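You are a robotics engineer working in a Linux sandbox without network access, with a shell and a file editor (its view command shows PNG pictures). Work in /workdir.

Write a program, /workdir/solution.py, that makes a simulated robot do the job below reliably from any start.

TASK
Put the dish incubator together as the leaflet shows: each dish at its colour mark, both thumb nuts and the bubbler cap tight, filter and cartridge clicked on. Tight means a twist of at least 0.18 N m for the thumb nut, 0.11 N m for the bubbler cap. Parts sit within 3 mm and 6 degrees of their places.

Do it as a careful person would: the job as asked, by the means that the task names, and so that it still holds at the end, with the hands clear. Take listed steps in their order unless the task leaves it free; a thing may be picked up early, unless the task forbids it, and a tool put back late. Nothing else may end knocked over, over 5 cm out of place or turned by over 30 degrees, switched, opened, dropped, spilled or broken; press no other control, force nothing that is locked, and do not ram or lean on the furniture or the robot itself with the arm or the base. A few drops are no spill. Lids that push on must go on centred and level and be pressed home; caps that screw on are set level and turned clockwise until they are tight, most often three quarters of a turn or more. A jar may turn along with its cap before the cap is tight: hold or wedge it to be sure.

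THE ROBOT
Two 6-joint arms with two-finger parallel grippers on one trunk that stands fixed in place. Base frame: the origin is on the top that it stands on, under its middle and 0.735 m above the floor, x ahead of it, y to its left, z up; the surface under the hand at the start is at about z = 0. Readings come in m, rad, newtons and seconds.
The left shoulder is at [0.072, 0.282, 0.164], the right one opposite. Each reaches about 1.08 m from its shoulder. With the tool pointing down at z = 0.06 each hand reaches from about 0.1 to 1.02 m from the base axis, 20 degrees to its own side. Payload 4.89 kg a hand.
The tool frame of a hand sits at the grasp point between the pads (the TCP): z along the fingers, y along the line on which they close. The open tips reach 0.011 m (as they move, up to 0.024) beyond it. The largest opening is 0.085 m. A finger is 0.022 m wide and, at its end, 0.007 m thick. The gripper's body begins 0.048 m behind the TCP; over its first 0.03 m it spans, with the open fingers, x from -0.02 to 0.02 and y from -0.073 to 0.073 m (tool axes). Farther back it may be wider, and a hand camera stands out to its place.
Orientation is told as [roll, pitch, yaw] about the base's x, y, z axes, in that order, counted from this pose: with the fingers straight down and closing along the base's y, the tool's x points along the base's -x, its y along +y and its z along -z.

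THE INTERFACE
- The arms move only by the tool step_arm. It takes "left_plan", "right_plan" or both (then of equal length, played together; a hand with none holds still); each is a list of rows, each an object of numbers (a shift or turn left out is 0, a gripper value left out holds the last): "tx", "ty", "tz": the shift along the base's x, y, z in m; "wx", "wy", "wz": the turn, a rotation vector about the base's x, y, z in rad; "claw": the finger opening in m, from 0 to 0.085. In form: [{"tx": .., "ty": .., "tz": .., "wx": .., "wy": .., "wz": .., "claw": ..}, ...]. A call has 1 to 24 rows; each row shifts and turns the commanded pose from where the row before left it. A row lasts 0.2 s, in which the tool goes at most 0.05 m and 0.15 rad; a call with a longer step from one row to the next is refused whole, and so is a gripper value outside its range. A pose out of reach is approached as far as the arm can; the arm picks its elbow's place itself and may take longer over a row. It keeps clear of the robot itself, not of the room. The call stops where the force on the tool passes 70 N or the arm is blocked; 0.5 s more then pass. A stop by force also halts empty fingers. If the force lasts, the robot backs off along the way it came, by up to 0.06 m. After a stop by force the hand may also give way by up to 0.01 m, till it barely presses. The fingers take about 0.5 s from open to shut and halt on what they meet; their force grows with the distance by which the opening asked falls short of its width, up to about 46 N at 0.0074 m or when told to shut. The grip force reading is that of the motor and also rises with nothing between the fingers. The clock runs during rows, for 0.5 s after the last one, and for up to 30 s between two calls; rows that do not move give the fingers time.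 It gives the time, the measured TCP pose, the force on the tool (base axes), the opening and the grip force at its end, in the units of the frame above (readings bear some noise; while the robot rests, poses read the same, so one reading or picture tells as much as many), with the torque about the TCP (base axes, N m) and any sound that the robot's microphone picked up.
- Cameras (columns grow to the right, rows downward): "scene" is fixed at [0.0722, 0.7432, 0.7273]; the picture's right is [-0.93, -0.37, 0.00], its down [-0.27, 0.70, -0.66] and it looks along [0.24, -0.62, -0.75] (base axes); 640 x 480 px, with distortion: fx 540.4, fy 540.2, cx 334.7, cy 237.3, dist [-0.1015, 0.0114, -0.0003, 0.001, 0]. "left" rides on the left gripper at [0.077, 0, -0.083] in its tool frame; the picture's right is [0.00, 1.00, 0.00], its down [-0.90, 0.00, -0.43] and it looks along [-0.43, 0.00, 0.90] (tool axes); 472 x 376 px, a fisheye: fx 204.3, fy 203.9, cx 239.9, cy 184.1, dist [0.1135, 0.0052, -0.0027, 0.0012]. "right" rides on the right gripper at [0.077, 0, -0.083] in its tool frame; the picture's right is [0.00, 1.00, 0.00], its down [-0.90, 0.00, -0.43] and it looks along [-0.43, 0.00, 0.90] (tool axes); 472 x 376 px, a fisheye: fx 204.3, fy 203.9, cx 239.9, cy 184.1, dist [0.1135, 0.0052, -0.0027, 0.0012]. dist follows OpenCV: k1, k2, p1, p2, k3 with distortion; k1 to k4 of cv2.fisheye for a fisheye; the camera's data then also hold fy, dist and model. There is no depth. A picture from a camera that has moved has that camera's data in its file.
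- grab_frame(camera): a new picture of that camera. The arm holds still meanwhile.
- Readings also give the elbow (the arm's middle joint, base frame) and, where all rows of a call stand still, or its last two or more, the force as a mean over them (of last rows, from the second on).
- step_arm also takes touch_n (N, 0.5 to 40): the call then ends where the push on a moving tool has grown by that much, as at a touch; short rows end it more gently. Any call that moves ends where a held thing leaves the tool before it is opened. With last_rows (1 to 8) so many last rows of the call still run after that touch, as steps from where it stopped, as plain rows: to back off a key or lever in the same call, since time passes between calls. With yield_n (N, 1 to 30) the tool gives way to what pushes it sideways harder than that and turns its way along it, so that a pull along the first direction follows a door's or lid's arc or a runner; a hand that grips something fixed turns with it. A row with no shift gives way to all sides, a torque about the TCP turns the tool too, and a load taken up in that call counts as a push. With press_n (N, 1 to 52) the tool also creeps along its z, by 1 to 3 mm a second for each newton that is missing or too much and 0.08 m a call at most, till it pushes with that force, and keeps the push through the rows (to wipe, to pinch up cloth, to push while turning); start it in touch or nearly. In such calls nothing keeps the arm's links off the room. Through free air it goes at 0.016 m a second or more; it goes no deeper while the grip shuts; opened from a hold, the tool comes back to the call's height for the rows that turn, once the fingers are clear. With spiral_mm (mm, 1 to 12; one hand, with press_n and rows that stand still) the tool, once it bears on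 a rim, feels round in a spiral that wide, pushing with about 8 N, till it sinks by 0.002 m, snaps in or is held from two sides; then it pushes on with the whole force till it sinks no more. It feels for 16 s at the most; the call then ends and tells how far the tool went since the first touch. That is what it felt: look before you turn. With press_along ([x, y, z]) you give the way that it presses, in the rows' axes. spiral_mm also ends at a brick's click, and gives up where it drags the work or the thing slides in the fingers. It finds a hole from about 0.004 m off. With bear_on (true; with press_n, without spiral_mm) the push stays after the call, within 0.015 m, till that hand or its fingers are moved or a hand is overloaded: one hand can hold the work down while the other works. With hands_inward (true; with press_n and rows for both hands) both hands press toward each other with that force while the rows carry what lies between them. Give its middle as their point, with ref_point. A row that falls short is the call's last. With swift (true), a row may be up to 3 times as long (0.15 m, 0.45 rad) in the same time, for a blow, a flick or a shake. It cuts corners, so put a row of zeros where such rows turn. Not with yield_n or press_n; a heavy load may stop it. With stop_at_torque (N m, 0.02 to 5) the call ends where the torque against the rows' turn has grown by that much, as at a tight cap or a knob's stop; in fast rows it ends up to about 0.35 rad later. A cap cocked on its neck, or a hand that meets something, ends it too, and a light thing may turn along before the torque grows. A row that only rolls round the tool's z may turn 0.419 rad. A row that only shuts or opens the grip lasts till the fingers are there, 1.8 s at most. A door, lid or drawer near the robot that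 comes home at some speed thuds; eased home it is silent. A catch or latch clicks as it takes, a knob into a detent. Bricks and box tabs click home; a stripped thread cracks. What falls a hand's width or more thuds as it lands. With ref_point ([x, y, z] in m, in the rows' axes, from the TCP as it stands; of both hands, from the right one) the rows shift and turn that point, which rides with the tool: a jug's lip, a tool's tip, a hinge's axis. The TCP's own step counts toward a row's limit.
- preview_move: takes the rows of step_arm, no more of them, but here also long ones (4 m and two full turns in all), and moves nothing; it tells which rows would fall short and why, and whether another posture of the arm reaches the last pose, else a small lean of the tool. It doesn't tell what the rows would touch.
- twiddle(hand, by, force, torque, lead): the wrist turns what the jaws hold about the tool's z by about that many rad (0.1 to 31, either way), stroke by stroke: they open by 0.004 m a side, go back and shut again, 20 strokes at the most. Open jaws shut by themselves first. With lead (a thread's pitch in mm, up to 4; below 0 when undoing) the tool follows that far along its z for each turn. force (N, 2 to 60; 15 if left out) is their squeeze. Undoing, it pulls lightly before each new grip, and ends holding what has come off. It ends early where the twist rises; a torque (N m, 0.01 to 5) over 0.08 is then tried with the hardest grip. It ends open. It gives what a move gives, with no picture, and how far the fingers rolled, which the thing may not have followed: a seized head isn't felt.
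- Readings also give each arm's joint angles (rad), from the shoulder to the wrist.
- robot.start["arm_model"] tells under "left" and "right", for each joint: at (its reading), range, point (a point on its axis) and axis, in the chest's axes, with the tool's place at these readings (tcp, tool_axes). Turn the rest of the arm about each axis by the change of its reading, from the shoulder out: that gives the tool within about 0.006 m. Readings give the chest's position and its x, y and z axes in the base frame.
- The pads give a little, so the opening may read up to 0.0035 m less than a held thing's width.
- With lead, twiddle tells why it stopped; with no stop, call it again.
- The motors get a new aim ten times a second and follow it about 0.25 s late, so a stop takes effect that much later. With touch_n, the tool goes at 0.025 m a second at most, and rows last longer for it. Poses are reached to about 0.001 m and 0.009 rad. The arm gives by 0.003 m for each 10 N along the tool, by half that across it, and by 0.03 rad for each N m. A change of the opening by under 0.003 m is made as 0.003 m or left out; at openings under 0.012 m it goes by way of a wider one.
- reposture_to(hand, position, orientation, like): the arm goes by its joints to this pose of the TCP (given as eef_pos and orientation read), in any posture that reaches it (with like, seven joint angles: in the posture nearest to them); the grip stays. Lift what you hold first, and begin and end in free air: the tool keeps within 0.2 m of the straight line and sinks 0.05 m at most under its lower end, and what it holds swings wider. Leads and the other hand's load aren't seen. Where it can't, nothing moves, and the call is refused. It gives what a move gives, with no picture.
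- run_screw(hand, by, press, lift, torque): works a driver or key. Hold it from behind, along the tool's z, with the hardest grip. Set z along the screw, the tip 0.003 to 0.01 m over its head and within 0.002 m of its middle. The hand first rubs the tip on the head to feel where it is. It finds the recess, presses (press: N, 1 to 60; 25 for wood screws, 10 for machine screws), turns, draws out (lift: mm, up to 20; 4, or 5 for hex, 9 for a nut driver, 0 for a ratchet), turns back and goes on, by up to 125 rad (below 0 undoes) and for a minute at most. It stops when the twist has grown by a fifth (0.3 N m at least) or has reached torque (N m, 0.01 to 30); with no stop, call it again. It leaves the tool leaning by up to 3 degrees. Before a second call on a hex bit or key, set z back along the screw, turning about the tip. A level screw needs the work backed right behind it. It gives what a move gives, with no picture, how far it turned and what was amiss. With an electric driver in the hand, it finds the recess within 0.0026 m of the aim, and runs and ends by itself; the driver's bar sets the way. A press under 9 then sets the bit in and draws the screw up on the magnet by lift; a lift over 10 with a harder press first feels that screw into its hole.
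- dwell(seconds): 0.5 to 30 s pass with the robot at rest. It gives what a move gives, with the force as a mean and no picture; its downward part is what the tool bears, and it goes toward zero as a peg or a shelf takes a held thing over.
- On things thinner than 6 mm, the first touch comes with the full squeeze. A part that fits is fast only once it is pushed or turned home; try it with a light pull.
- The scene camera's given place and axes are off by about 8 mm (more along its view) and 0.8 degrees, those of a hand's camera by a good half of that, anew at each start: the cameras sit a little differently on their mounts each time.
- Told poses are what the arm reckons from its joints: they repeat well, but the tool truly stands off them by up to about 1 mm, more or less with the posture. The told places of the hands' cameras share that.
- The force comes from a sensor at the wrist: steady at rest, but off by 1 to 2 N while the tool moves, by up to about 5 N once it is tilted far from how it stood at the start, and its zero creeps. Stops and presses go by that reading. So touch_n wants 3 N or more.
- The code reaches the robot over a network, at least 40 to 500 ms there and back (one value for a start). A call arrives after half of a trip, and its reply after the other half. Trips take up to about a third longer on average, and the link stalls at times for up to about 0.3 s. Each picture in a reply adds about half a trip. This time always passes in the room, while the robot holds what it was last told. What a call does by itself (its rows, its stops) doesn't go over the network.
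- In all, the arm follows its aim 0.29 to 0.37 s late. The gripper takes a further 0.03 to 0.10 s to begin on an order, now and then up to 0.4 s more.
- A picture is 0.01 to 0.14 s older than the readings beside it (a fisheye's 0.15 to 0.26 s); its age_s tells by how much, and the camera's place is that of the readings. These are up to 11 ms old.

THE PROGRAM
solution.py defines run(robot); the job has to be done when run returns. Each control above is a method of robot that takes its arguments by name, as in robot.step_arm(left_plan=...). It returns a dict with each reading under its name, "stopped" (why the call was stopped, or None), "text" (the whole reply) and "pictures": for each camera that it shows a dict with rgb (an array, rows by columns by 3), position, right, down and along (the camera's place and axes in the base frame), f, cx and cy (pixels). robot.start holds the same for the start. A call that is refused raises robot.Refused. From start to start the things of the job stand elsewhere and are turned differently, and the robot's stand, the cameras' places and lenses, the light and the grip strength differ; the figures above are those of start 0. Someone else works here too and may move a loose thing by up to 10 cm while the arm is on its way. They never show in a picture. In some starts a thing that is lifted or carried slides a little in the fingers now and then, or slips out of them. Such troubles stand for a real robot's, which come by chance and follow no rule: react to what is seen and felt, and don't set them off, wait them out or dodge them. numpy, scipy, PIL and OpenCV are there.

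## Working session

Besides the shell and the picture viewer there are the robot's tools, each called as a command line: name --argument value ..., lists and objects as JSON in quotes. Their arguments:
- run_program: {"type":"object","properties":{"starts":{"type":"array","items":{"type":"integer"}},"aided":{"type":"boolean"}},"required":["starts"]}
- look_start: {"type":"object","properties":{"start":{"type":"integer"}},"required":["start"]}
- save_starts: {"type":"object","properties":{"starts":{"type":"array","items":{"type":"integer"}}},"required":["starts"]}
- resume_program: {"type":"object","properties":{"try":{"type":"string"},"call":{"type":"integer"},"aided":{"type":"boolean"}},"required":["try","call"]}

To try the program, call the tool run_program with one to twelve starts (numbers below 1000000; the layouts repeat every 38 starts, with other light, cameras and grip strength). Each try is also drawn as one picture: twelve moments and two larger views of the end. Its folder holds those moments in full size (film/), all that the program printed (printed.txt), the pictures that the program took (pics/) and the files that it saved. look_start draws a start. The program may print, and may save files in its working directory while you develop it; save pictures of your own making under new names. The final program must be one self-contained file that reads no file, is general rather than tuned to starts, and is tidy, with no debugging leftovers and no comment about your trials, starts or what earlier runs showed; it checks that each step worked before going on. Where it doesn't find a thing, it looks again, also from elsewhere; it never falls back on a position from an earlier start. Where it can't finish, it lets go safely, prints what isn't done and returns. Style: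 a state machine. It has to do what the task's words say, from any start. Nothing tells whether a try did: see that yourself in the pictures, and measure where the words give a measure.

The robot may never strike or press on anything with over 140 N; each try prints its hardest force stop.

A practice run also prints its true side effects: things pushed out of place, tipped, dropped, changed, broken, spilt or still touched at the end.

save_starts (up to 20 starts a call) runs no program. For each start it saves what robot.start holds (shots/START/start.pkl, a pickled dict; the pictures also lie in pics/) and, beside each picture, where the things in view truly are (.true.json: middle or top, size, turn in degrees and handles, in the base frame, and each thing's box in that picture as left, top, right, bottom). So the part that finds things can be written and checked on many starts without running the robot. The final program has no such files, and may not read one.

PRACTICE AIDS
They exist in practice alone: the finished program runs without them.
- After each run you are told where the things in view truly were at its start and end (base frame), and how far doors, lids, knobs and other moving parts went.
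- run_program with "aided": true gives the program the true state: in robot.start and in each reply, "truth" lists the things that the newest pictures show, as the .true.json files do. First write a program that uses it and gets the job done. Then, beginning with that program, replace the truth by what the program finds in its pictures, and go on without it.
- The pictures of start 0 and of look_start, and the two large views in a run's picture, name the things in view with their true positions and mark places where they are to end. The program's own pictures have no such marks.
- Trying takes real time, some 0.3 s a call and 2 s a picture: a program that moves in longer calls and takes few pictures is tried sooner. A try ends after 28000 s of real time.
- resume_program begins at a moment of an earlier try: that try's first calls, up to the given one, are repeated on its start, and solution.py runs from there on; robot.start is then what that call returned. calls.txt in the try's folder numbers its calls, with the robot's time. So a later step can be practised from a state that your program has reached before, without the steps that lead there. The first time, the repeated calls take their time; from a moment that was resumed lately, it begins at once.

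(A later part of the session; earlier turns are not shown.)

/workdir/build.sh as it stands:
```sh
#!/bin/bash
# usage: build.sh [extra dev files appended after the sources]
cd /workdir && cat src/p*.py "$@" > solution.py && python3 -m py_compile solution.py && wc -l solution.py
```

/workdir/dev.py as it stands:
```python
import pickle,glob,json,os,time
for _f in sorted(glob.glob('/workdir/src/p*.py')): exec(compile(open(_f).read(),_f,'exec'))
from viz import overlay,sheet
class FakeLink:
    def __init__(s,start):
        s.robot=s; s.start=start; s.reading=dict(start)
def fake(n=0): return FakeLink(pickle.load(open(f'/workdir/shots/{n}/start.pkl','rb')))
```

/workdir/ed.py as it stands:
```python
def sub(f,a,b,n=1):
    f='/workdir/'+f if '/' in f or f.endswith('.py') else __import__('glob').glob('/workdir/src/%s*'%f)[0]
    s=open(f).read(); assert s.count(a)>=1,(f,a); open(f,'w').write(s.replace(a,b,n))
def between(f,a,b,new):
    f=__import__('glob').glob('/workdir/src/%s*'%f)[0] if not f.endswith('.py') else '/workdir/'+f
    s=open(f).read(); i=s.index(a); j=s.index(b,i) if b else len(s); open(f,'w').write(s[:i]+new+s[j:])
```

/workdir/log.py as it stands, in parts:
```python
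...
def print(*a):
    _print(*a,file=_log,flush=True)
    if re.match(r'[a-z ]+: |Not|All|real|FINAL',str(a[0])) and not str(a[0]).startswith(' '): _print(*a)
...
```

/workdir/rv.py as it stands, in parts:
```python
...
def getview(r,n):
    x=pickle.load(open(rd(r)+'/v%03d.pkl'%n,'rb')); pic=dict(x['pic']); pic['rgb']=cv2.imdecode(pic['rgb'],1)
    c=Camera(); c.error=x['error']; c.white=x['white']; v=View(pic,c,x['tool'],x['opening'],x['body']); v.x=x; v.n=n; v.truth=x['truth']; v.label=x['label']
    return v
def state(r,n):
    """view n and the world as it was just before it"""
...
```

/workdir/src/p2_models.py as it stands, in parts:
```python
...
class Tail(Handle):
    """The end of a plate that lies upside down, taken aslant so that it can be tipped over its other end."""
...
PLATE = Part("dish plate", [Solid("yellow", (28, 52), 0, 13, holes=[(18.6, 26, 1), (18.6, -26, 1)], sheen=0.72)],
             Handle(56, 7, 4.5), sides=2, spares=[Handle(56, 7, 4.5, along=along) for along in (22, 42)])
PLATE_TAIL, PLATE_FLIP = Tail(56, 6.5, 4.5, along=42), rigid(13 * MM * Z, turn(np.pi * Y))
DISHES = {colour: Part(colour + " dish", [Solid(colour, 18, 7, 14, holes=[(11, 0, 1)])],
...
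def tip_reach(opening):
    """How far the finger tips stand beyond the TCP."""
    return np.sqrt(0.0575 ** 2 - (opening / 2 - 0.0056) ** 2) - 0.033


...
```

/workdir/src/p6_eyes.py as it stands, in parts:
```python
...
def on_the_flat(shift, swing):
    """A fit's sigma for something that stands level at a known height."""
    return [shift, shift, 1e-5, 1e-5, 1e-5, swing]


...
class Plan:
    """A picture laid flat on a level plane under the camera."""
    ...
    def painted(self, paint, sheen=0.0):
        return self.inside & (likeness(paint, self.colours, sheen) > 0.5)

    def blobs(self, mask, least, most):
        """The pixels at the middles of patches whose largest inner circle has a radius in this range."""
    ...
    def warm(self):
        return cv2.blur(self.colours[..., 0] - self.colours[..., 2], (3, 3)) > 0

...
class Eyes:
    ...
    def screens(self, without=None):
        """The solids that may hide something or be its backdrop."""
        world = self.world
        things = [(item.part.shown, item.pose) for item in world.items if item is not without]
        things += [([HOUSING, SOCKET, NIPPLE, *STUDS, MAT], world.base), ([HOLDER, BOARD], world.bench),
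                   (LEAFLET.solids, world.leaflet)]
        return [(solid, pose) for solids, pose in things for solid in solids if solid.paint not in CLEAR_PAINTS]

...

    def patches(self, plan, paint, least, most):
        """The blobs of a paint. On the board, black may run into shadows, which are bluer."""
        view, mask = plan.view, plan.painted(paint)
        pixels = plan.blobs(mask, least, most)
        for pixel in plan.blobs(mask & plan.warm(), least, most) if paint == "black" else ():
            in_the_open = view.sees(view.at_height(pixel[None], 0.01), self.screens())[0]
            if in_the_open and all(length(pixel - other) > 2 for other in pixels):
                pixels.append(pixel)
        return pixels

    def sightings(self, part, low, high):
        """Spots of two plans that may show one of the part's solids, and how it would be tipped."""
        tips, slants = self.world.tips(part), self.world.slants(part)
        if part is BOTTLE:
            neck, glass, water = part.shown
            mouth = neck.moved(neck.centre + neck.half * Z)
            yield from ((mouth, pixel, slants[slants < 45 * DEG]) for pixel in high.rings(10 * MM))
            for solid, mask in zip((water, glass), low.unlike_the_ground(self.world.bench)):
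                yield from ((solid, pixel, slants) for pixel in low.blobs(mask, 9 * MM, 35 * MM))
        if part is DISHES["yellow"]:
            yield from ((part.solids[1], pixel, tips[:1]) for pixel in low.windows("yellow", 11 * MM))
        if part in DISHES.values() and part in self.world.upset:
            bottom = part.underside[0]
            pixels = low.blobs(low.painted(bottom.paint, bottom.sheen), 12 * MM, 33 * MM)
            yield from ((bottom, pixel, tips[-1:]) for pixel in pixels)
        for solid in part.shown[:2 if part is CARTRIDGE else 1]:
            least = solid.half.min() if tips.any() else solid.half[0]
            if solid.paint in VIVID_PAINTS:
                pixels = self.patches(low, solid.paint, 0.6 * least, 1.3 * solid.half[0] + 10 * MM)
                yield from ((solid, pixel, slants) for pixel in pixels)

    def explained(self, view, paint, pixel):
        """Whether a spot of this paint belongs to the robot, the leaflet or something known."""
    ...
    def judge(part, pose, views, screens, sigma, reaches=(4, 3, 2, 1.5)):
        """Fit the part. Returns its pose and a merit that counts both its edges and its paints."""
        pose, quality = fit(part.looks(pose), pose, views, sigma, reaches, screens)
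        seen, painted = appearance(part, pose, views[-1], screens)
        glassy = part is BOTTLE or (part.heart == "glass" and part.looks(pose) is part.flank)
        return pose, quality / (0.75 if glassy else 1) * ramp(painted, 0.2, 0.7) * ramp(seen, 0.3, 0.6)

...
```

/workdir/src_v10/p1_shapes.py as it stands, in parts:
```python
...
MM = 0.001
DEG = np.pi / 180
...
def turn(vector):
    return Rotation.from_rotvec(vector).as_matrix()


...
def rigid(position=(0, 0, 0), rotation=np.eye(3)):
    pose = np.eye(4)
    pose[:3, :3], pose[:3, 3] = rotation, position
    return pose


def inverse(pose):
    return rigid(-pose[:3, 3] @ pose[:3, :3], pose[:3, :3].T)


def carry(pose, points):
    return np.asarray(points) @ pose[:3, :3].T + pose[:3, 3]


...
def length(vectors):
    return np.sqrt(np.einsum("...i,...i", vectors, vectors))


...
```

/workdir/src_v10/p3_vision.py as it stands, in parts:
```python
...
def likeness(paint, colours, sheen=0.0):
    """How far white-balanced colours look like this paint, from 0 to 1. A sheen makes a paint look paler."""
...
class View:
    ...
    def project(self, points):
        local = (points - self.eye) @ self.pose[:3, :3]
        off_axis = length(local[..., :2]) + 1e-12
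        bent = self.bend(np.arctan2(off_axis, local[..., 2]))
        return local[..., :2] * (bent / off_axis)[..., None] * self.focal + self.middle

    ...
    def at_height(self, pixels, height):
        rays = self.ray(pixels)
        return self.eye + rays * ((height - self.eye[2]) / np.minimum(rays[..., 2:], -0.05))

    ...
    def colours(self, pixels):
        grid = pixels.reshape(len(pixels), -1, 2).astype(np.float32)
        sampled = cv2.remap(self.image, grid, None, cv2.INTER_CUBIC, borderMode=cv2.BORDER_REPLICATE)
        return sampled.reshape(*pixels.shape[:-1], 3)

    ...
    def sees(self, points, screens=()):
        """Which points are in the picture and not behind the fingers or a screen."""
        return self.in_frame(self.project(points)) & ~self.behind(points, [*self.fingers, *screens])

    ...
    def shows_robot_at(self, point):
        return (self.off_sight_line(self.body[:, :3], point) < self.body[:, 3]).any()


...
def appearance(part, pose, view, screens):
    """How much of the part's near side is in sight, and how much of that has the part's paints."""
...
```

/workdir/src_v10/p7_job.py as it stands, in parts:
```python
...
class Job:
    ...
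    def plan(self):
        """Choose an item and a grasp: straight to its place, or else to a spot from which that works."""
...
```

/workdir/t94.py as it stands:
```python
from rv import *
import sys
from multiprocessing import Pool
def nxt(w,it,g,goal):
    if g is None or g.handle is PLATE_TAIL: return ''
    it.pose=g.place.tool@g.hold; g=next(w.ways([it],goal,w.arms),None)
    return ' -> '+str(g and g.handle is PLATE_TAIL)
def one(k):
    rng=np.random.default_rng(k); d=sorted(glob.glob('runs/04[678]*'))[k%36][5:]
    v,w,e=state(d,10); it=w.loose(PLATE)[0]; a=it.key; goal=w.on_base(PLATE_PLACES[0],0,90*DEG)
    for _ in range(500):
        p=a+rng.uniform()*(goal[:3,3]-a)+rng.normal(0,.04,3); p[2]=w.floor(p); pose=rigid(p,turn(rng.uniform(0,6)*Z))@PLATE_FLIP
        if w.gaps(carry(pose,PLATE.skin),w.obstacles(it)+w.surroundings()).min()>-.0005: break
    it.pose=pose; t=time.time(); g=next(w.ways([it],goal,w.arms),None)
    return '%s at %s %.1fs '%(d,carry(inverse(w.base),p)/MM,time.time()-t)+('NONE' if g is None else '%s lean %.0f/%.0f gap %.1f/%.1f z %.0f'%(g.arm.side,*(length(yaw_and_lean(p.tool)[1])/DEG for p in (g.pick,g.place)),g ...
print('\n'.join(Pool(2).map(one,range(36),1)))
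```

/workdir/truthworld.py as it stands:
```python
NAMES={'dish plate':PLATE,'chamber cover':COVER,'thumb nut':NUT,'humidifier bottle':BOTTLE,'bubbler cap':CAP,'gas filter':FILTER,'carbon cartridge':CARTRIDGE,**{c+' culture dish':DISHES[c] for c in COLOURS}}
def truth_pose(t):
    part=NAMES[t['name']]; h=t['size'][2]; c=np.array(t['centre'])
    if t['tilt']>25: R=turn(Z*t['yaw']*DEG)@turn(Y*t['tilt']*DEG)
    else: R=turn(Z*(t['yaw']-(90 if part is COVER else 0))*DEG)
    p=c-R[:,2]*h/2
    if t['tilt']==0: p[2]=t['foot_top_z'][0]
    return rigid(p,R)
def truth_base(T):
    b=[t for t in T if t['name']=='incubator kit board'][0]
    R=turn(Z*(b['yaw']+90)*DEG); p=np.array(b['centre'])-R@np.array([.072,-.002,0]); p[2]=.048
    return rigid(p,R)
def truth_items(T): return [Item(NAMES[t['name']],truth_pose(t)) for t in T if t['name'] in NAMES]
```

```bash
cd /workdir && RAW=1 python3 rv.py 049_start217 18 21 22 23 24 25; python3 - <<'E'
from rv import *
for n in range(17,28):
    v=getview('049_start217',n); print(n,v.label,v.eye*1000,[(np.array(t['centre'])*1000,t['tilt'],t['yaw']) for t in v.truth if t['name']=='dish plate'])
v=getview('049_start217',21); h=v.x['hold']; print(h*1000); print(tip_reach(.056)*1000)
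print(carry(inverse(h),[(x,.028,z) for x in(-.011,.011) for z in (tip_reach(.056),tip_reach(.056)-.02)])*1000)
E
```

```text
17 inspect [227.8 240.4 220.6] [(array([267., 122.,  55.]), 0, 97.0), (array([248., 240.,  15.]), 180, -82.0)]
18 approach [300.3 244.4 212.6] [(array([267., 122.,  55.]), 0, 97.0), (array([248., 240.,  15.]), 180, -82.0)]
19 seek [232.1 226.9 300.3] [(array([267., 122.,  55.]), 0, 97.0), (array([256., 242.,  15.]), 180, -82.0)]
20 inspect [240.6 229.7 221.1] [(array([267., 122.,  55.]), 0, 97.0), (array([256., 242.,  15.]), 180, -82.0)]
21 approach [308.1 245.3 212.4] [(array([267., 122.,  55.]), 0, 97.0), (array([256., 242.,  15.]), 180, -82.0)]
22 inspect [192.1 249.7 220.6] [(array([267., 122.,  55.]), 0, 97.0), (array([254., 263.,  15.]), 0, 90.0)]
23 seek [191.3 274.6 301.1] [(array([267., 122.,  55.]), 0, 97.0), (array([254., 263.,  15.]), 0, 90.0)]
24 seek [171.6 233.9 301. ] [(array([267., 122.,  55.]), 0, 97.0), (array([254., 263.,  15.]), 0, 90.0)]
25 seek [297.2 248.7 301. ] [(array([267., 122.,  55.]), 0, 97.0), (array([254., 263.,  15.]), 0, 90.0)]
26 inspect [238.5 273.7 220.5] [(array([267., 122.,  55.]), 0, 97.0), (array([254., 263.,  15.]), 0, 90.0)]
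27 approach [173.6 260.  179.3] [(array([267., 122.,  55.]), 0, 97.0), (array([254., 263.,  15.]), 0, 90.0)]
[[   0.  -719.3 -694.7   27.7]
 [1000.     0.     0.     0. ]
 [   0.  -694.7  719.3   42.1]
 [   0.     0.     0.  1000. ]]
19.957435738524953
[[ 28.   43.2  11. ]
 [ 28.   57.1  -3.4]
 [ 28.   27.4  -4.3]
 [ 28.   41.3 -18.7]]
```

View /workdir/view/a.png

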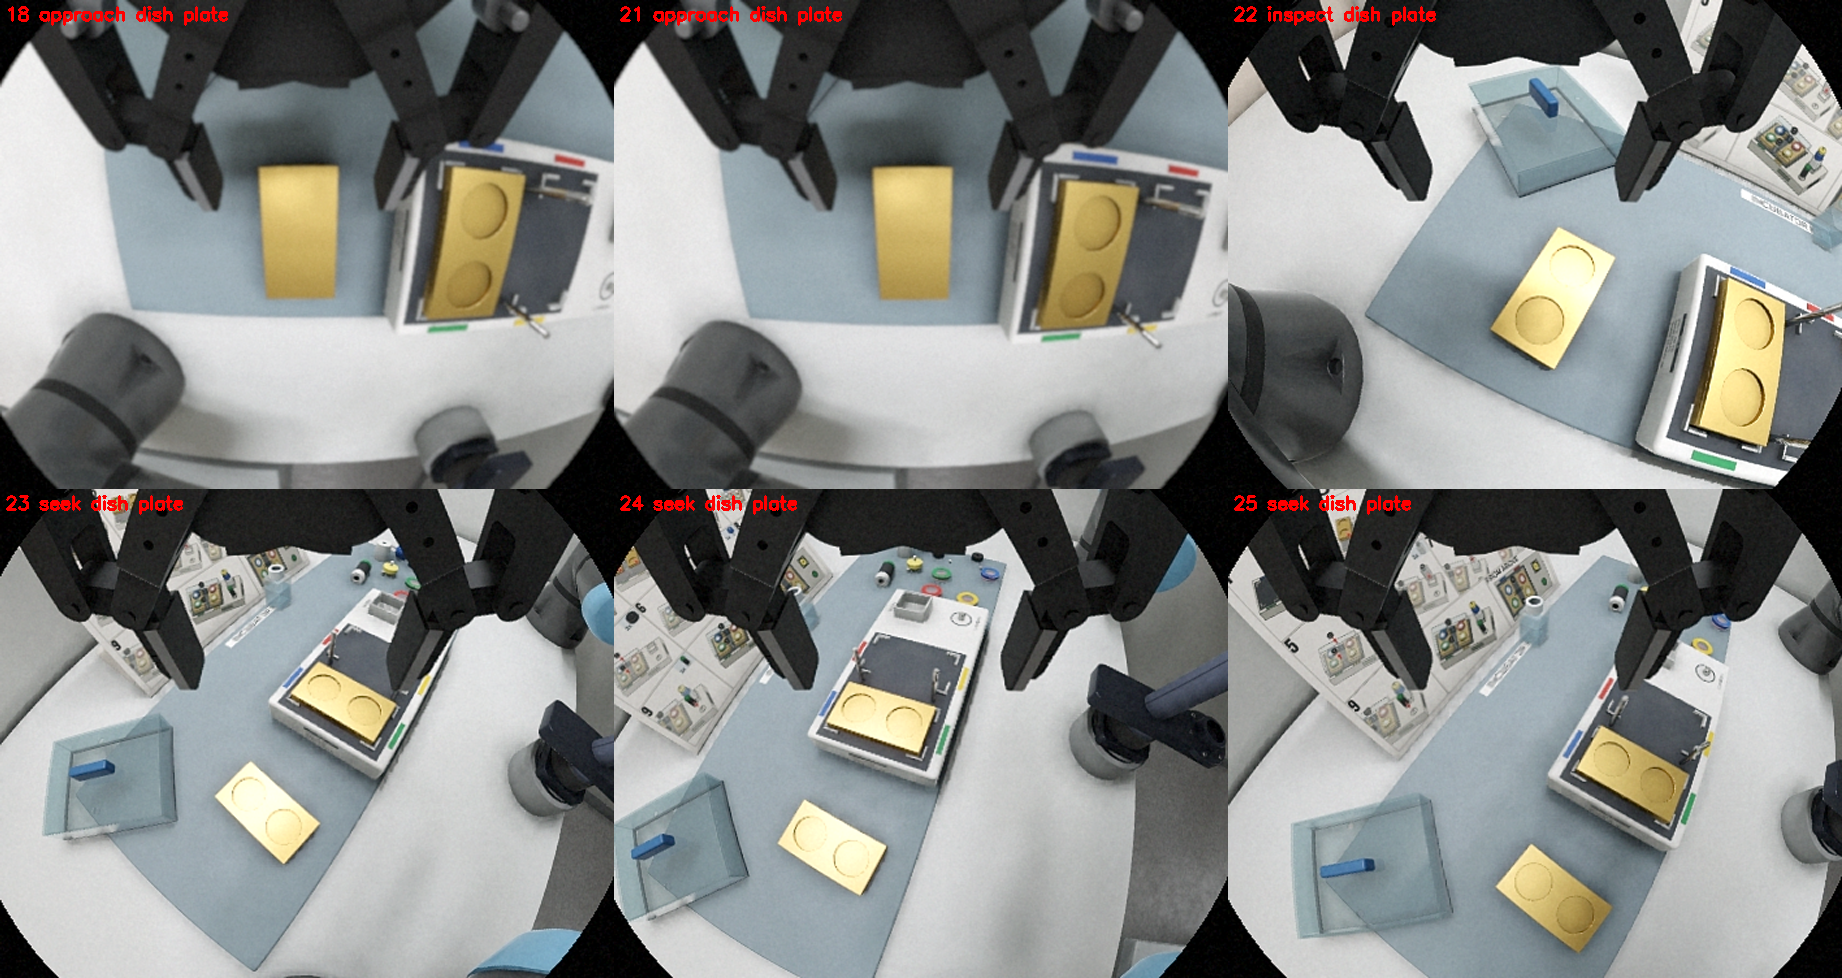

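```bash
cd /workdir && export OMP_NUM_THREADS=1 && python3 - <<'E'
from rv import *
ims=[]
for n in (22,23,24,25):
    v,w,e=state('049_start217',n); w.upset.add(PLATE); w.items=[i for i in w.items if i.seated or i.part is not PLATE]
    plans=[Plan(v,h,1.5*MM,min(.42,1.5*v.eye[2])) for h in(.025,.075)]
    p=rigid((.254,.263,.008),turn(90*DEG*Z)); print(n,'true px',v.project(p[:3,3]),'robot',v.shows_robot_at(p[:3,3]),'judge %.2f'%e.judge(PLATE,p,[v],e.screens(),on_the_flat(.005,.1))[1],appearance(PLATE,p,v,[]),v.camera.white)
    print(v.colours(v.project(carry(p,[(0,y,.013) for y in(-.04,-.02,0,.02,.04)]))).reshape(-1,3)*100)
    for s,px,t in e.sightings(PLATE,*plans): print('  ',px,e.explained(v,'yellow',px))
    ims.append((likeness('yellow',v.image)*255).astype(np.uint8)[::-1,::-1])
cv2.imwrite('view/a.png',np.hstack(ims))
E
```

```text
22 true px [220.3 147.9] robot False judge 0.65 (np.float64(1.0000000000234281), np.float64(0.9972212582278174)) [191. 199. 199.]
[[128.8 117.2  80.8]
 [133.6 127.7 100.9]
 [130.8 119.6  86.4]
 [109.6  96.1  54.5]
 [101.2  86.3  46.8]]
   [233.  129.7] False
   [ 73.4 100.1] True
23 true px [266.5 126.8] robot False judge 0.62 (np.float64(1.0000000000222042), np.float64(0.9829191820439076)) [191. 199. 199.]
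[[130.1 121.7  98. ]
 [130.9 123.1 105.5]
 [130.6 123.4 105.3]
 [127.  117.9  91.6]
 [118.1 106.4  70.1]]
   [206.9 212.9] True
24 true px [303.2 100.2] robot False judge 0.54 (np.float64(1.0000000000230576), np.float64(0.9983852997136206)) [191. 199. 199.]
[[123.7 113.6  84.1]
 [124.  115.5  91.4]
 [127.1 119.4  98.8]
 [126.3 117.5  95.7]
 [123.1 114.1  87.8]]
   [265.5 200.3] True
   [199.9 291.9] True
25 true px [220.9  61.5] robot False judge 0.61 (np.float64(1.000000000021705), np.float64(0.9999999999782949)) [191. 199. 199.]
[[108.2  96.5  61.2]
 [100.5  88.5  49.8]
 [ 88.5  75.4  40.2]
 [ 75.4  61.1  28. ]
 [ 55.9  44.2  17.1]]
   [159.4 157.4] True
   [220.   60.4] False
   [106.5 255.1] True
```

View /workdir/view/a.png

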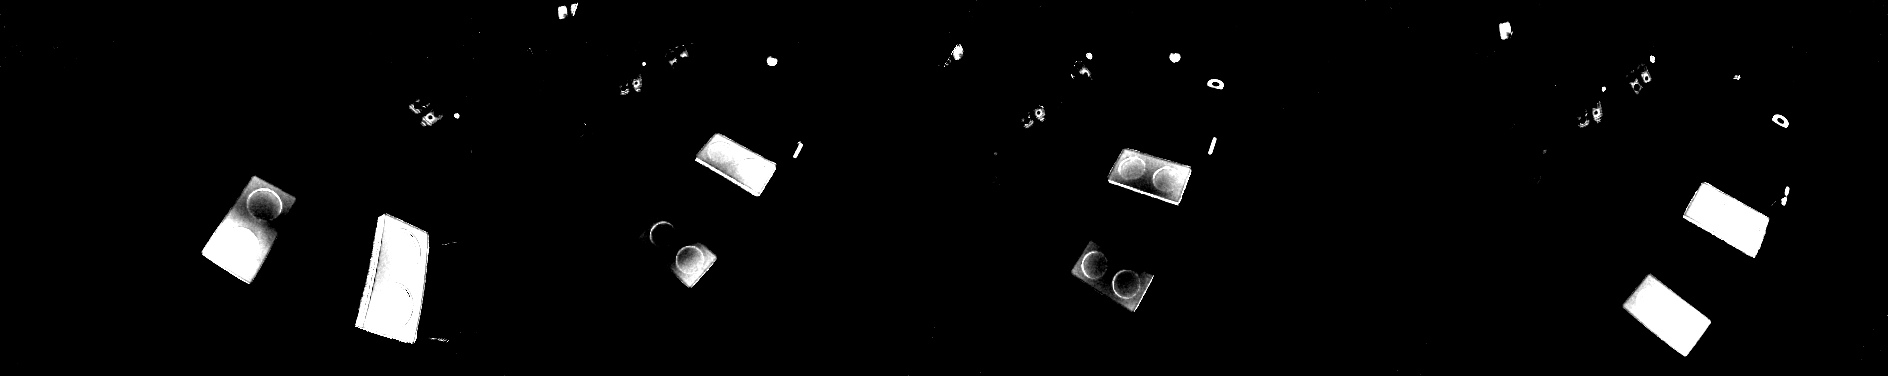

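```bash
cd /workdir && export OMP_NUM_THREADS=1 && python3 t39.py 'plate|cover' '04[678]' 5 'false|off' > /tmp/before.txt; python3 - <<'E'
from ed import *
between('p6','    def patches(','    def sightings(','''    def patches(self, plan, solid, least, most):
        """The blobs of a solid's paint, dull or shining. On the board, black may run into shadows, which are bluer."""
        view, mask, black = plan.view, plan.painted(solid.paint), solid.paint == "black"
        pixels = plan.blobs(mask, least, most)
        for pixel in plan.blobs(mask & plan.warm() if black else plan.painted(solid.paint, solid.sheen), least, most):
            likely = not black or view.sees(view.at_height(pixel[None], 0.01), self.screens())[0]
            if likely and all(length(pixel - other) > 2 for other in pixels):
                pixels.append(pixel)
        return pixels

''')
sub('p6','self.patches(low, solid.paint, 0.6','self.patches(low, solid, 0.6')
sub('p2','Tail(56, 6.5, 4.5, along=42)','Tail(56, 6.5, 4.5, along=32)')
E
cat /tmp/before.txt; python3 t39.py 'plate|cover' '04[678]' 5 'false|off'
```

```text
[(('cover', 'good'), 31), (('cover', 'missed'), 24), (('cover', 'off'), 1), (('dish plate', 'good'), 45), (('dish plate', 'missed'), 267)]
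cover off 047_start200 21 check err[  3.3 -10.6  -0. ] tilt 0/0
[(('cover', 'good'), 32), (('cover', 'missed'), 23), (('cover', 'off'), 1), (('dish plate', 'good'), 47), (('dish plate', 'missed'), 265)]
cover off 047_start200 21 check err[  3.3 -10.6  -0. ] tilt 0/0
```

```bash
cd /workdir && export OMP_NUM_THREADS=1 && python3 t94.py | awk '{print $(NF-7),$(NF-6),$(NF-5),$(NF-4),$(NF-3),$(NF-2),$(NF-1),$NF}' | sed 's/^[0-9.]*s //' | sort | uniq -c
```

```text
      1 lean 0/0 gap 10.0/10.0 z 27 -> True
      1 lean 0/0 gap 10.0/10.0 z 35 -> False
     14 lean 0/0 gap 10.0/10.0 z 35 -> True
      1 lean 0/0 gap 10.0/8.0 z 30 -> True
      1 lean 0/0 gap 9.4/10.0 z 35 -> True
      1 lean 15/15 gap 9.2/10.0 z 38 -> True
      1 lean 30/30 gap 3.0/10.0 z 30 -> True
      1 left lean 44/61 gap 10.0/10.0 z 94
      1 left lean 44/61 gap 5.6/10.0 z 86
      1 left lean 44/61 gap 5.6/10.0 z 94
      1 left lean 51/54 gap 2.0/10.0 z 89
      3 left lean 51/54 gap 5.0/10.0 z 89
      2 right lean 44/61 gap 10.0/10.0 z 94
      1 right lean 44/61 gap 3.4/10.0 z 94
      1 right lean 44/61 gap 5.6/10.0 z 86
      4 right lean 44/61 gap 5.6/10.0 z 94
      1 right lean 44/61 gap 8.3/10.0 z 94
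```

```bash
cd /workdir && export OMP_NUM_THREADS=1 && python3 - <<'E'
from rv import *
for r,nm,ns in [('048_start211','red culture dish',(23,24)),('047_start235','bubbler cap',(58,59)),('047_start199','bubbler cap',(65,66))]:
    print(r,[[np.array(t['centre'])*1000 for t in getview(r,n).truth if t['name']==nm] for n in ns])
E
time timeout 570 python3 t60.py 'dish plate' '04[678]' 1
```

```text
048_start211 [[array([ 327., -206.,   15.])], [array([ 297., -199.,   15.])]]
047_start235 [[array([ 390., -236.,   25.])], [array([ 390., -236.,   25.])]]
047_start199 [[array([ 284., -158.,   25.])], [array([ 284., -158.,   25.])]]
real	9m30.013s
user	0m0.716s
sys	0m0.134s
```

```bash
cd /workdir && export OMP_NUM_THREADS=1 && pkill -f t60.py; time timeout 570 python3 t60.py 'dish plate' '04[678]' 3; awk 'length>120{print FILENAME": "FNR": "length}' src/*.py
```

```text
[(('plate', 0, 'good'), 56), (('plate', 0, 'off'), 2), (('plate', 1, 'good'), 56), (('plate', 1, 'off'), 2)]
plate 1 off 046_start184/v014.pkl inspect err[0.1 0.4 1.5] tilt 0/11
plate 0 off 047_start190/v020.pkl inspect err[ 0.9 -0.8 -2.6] tilt 0/3
plate 1 off 047_start190/v020.pkl inspect err[ 0.9 -0.8 -2.6] tilt 0/3
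plate 0 off 048_start217/v013.pkl inspect err[-0.8 -0.5 -0.5] tilt 0/180
real	3m34.089s
user	6m36.446s
sys	0m0.903s
```

```bash
cd /workdir && ./build.sh log.py
```

```text
2374 solution.py
```

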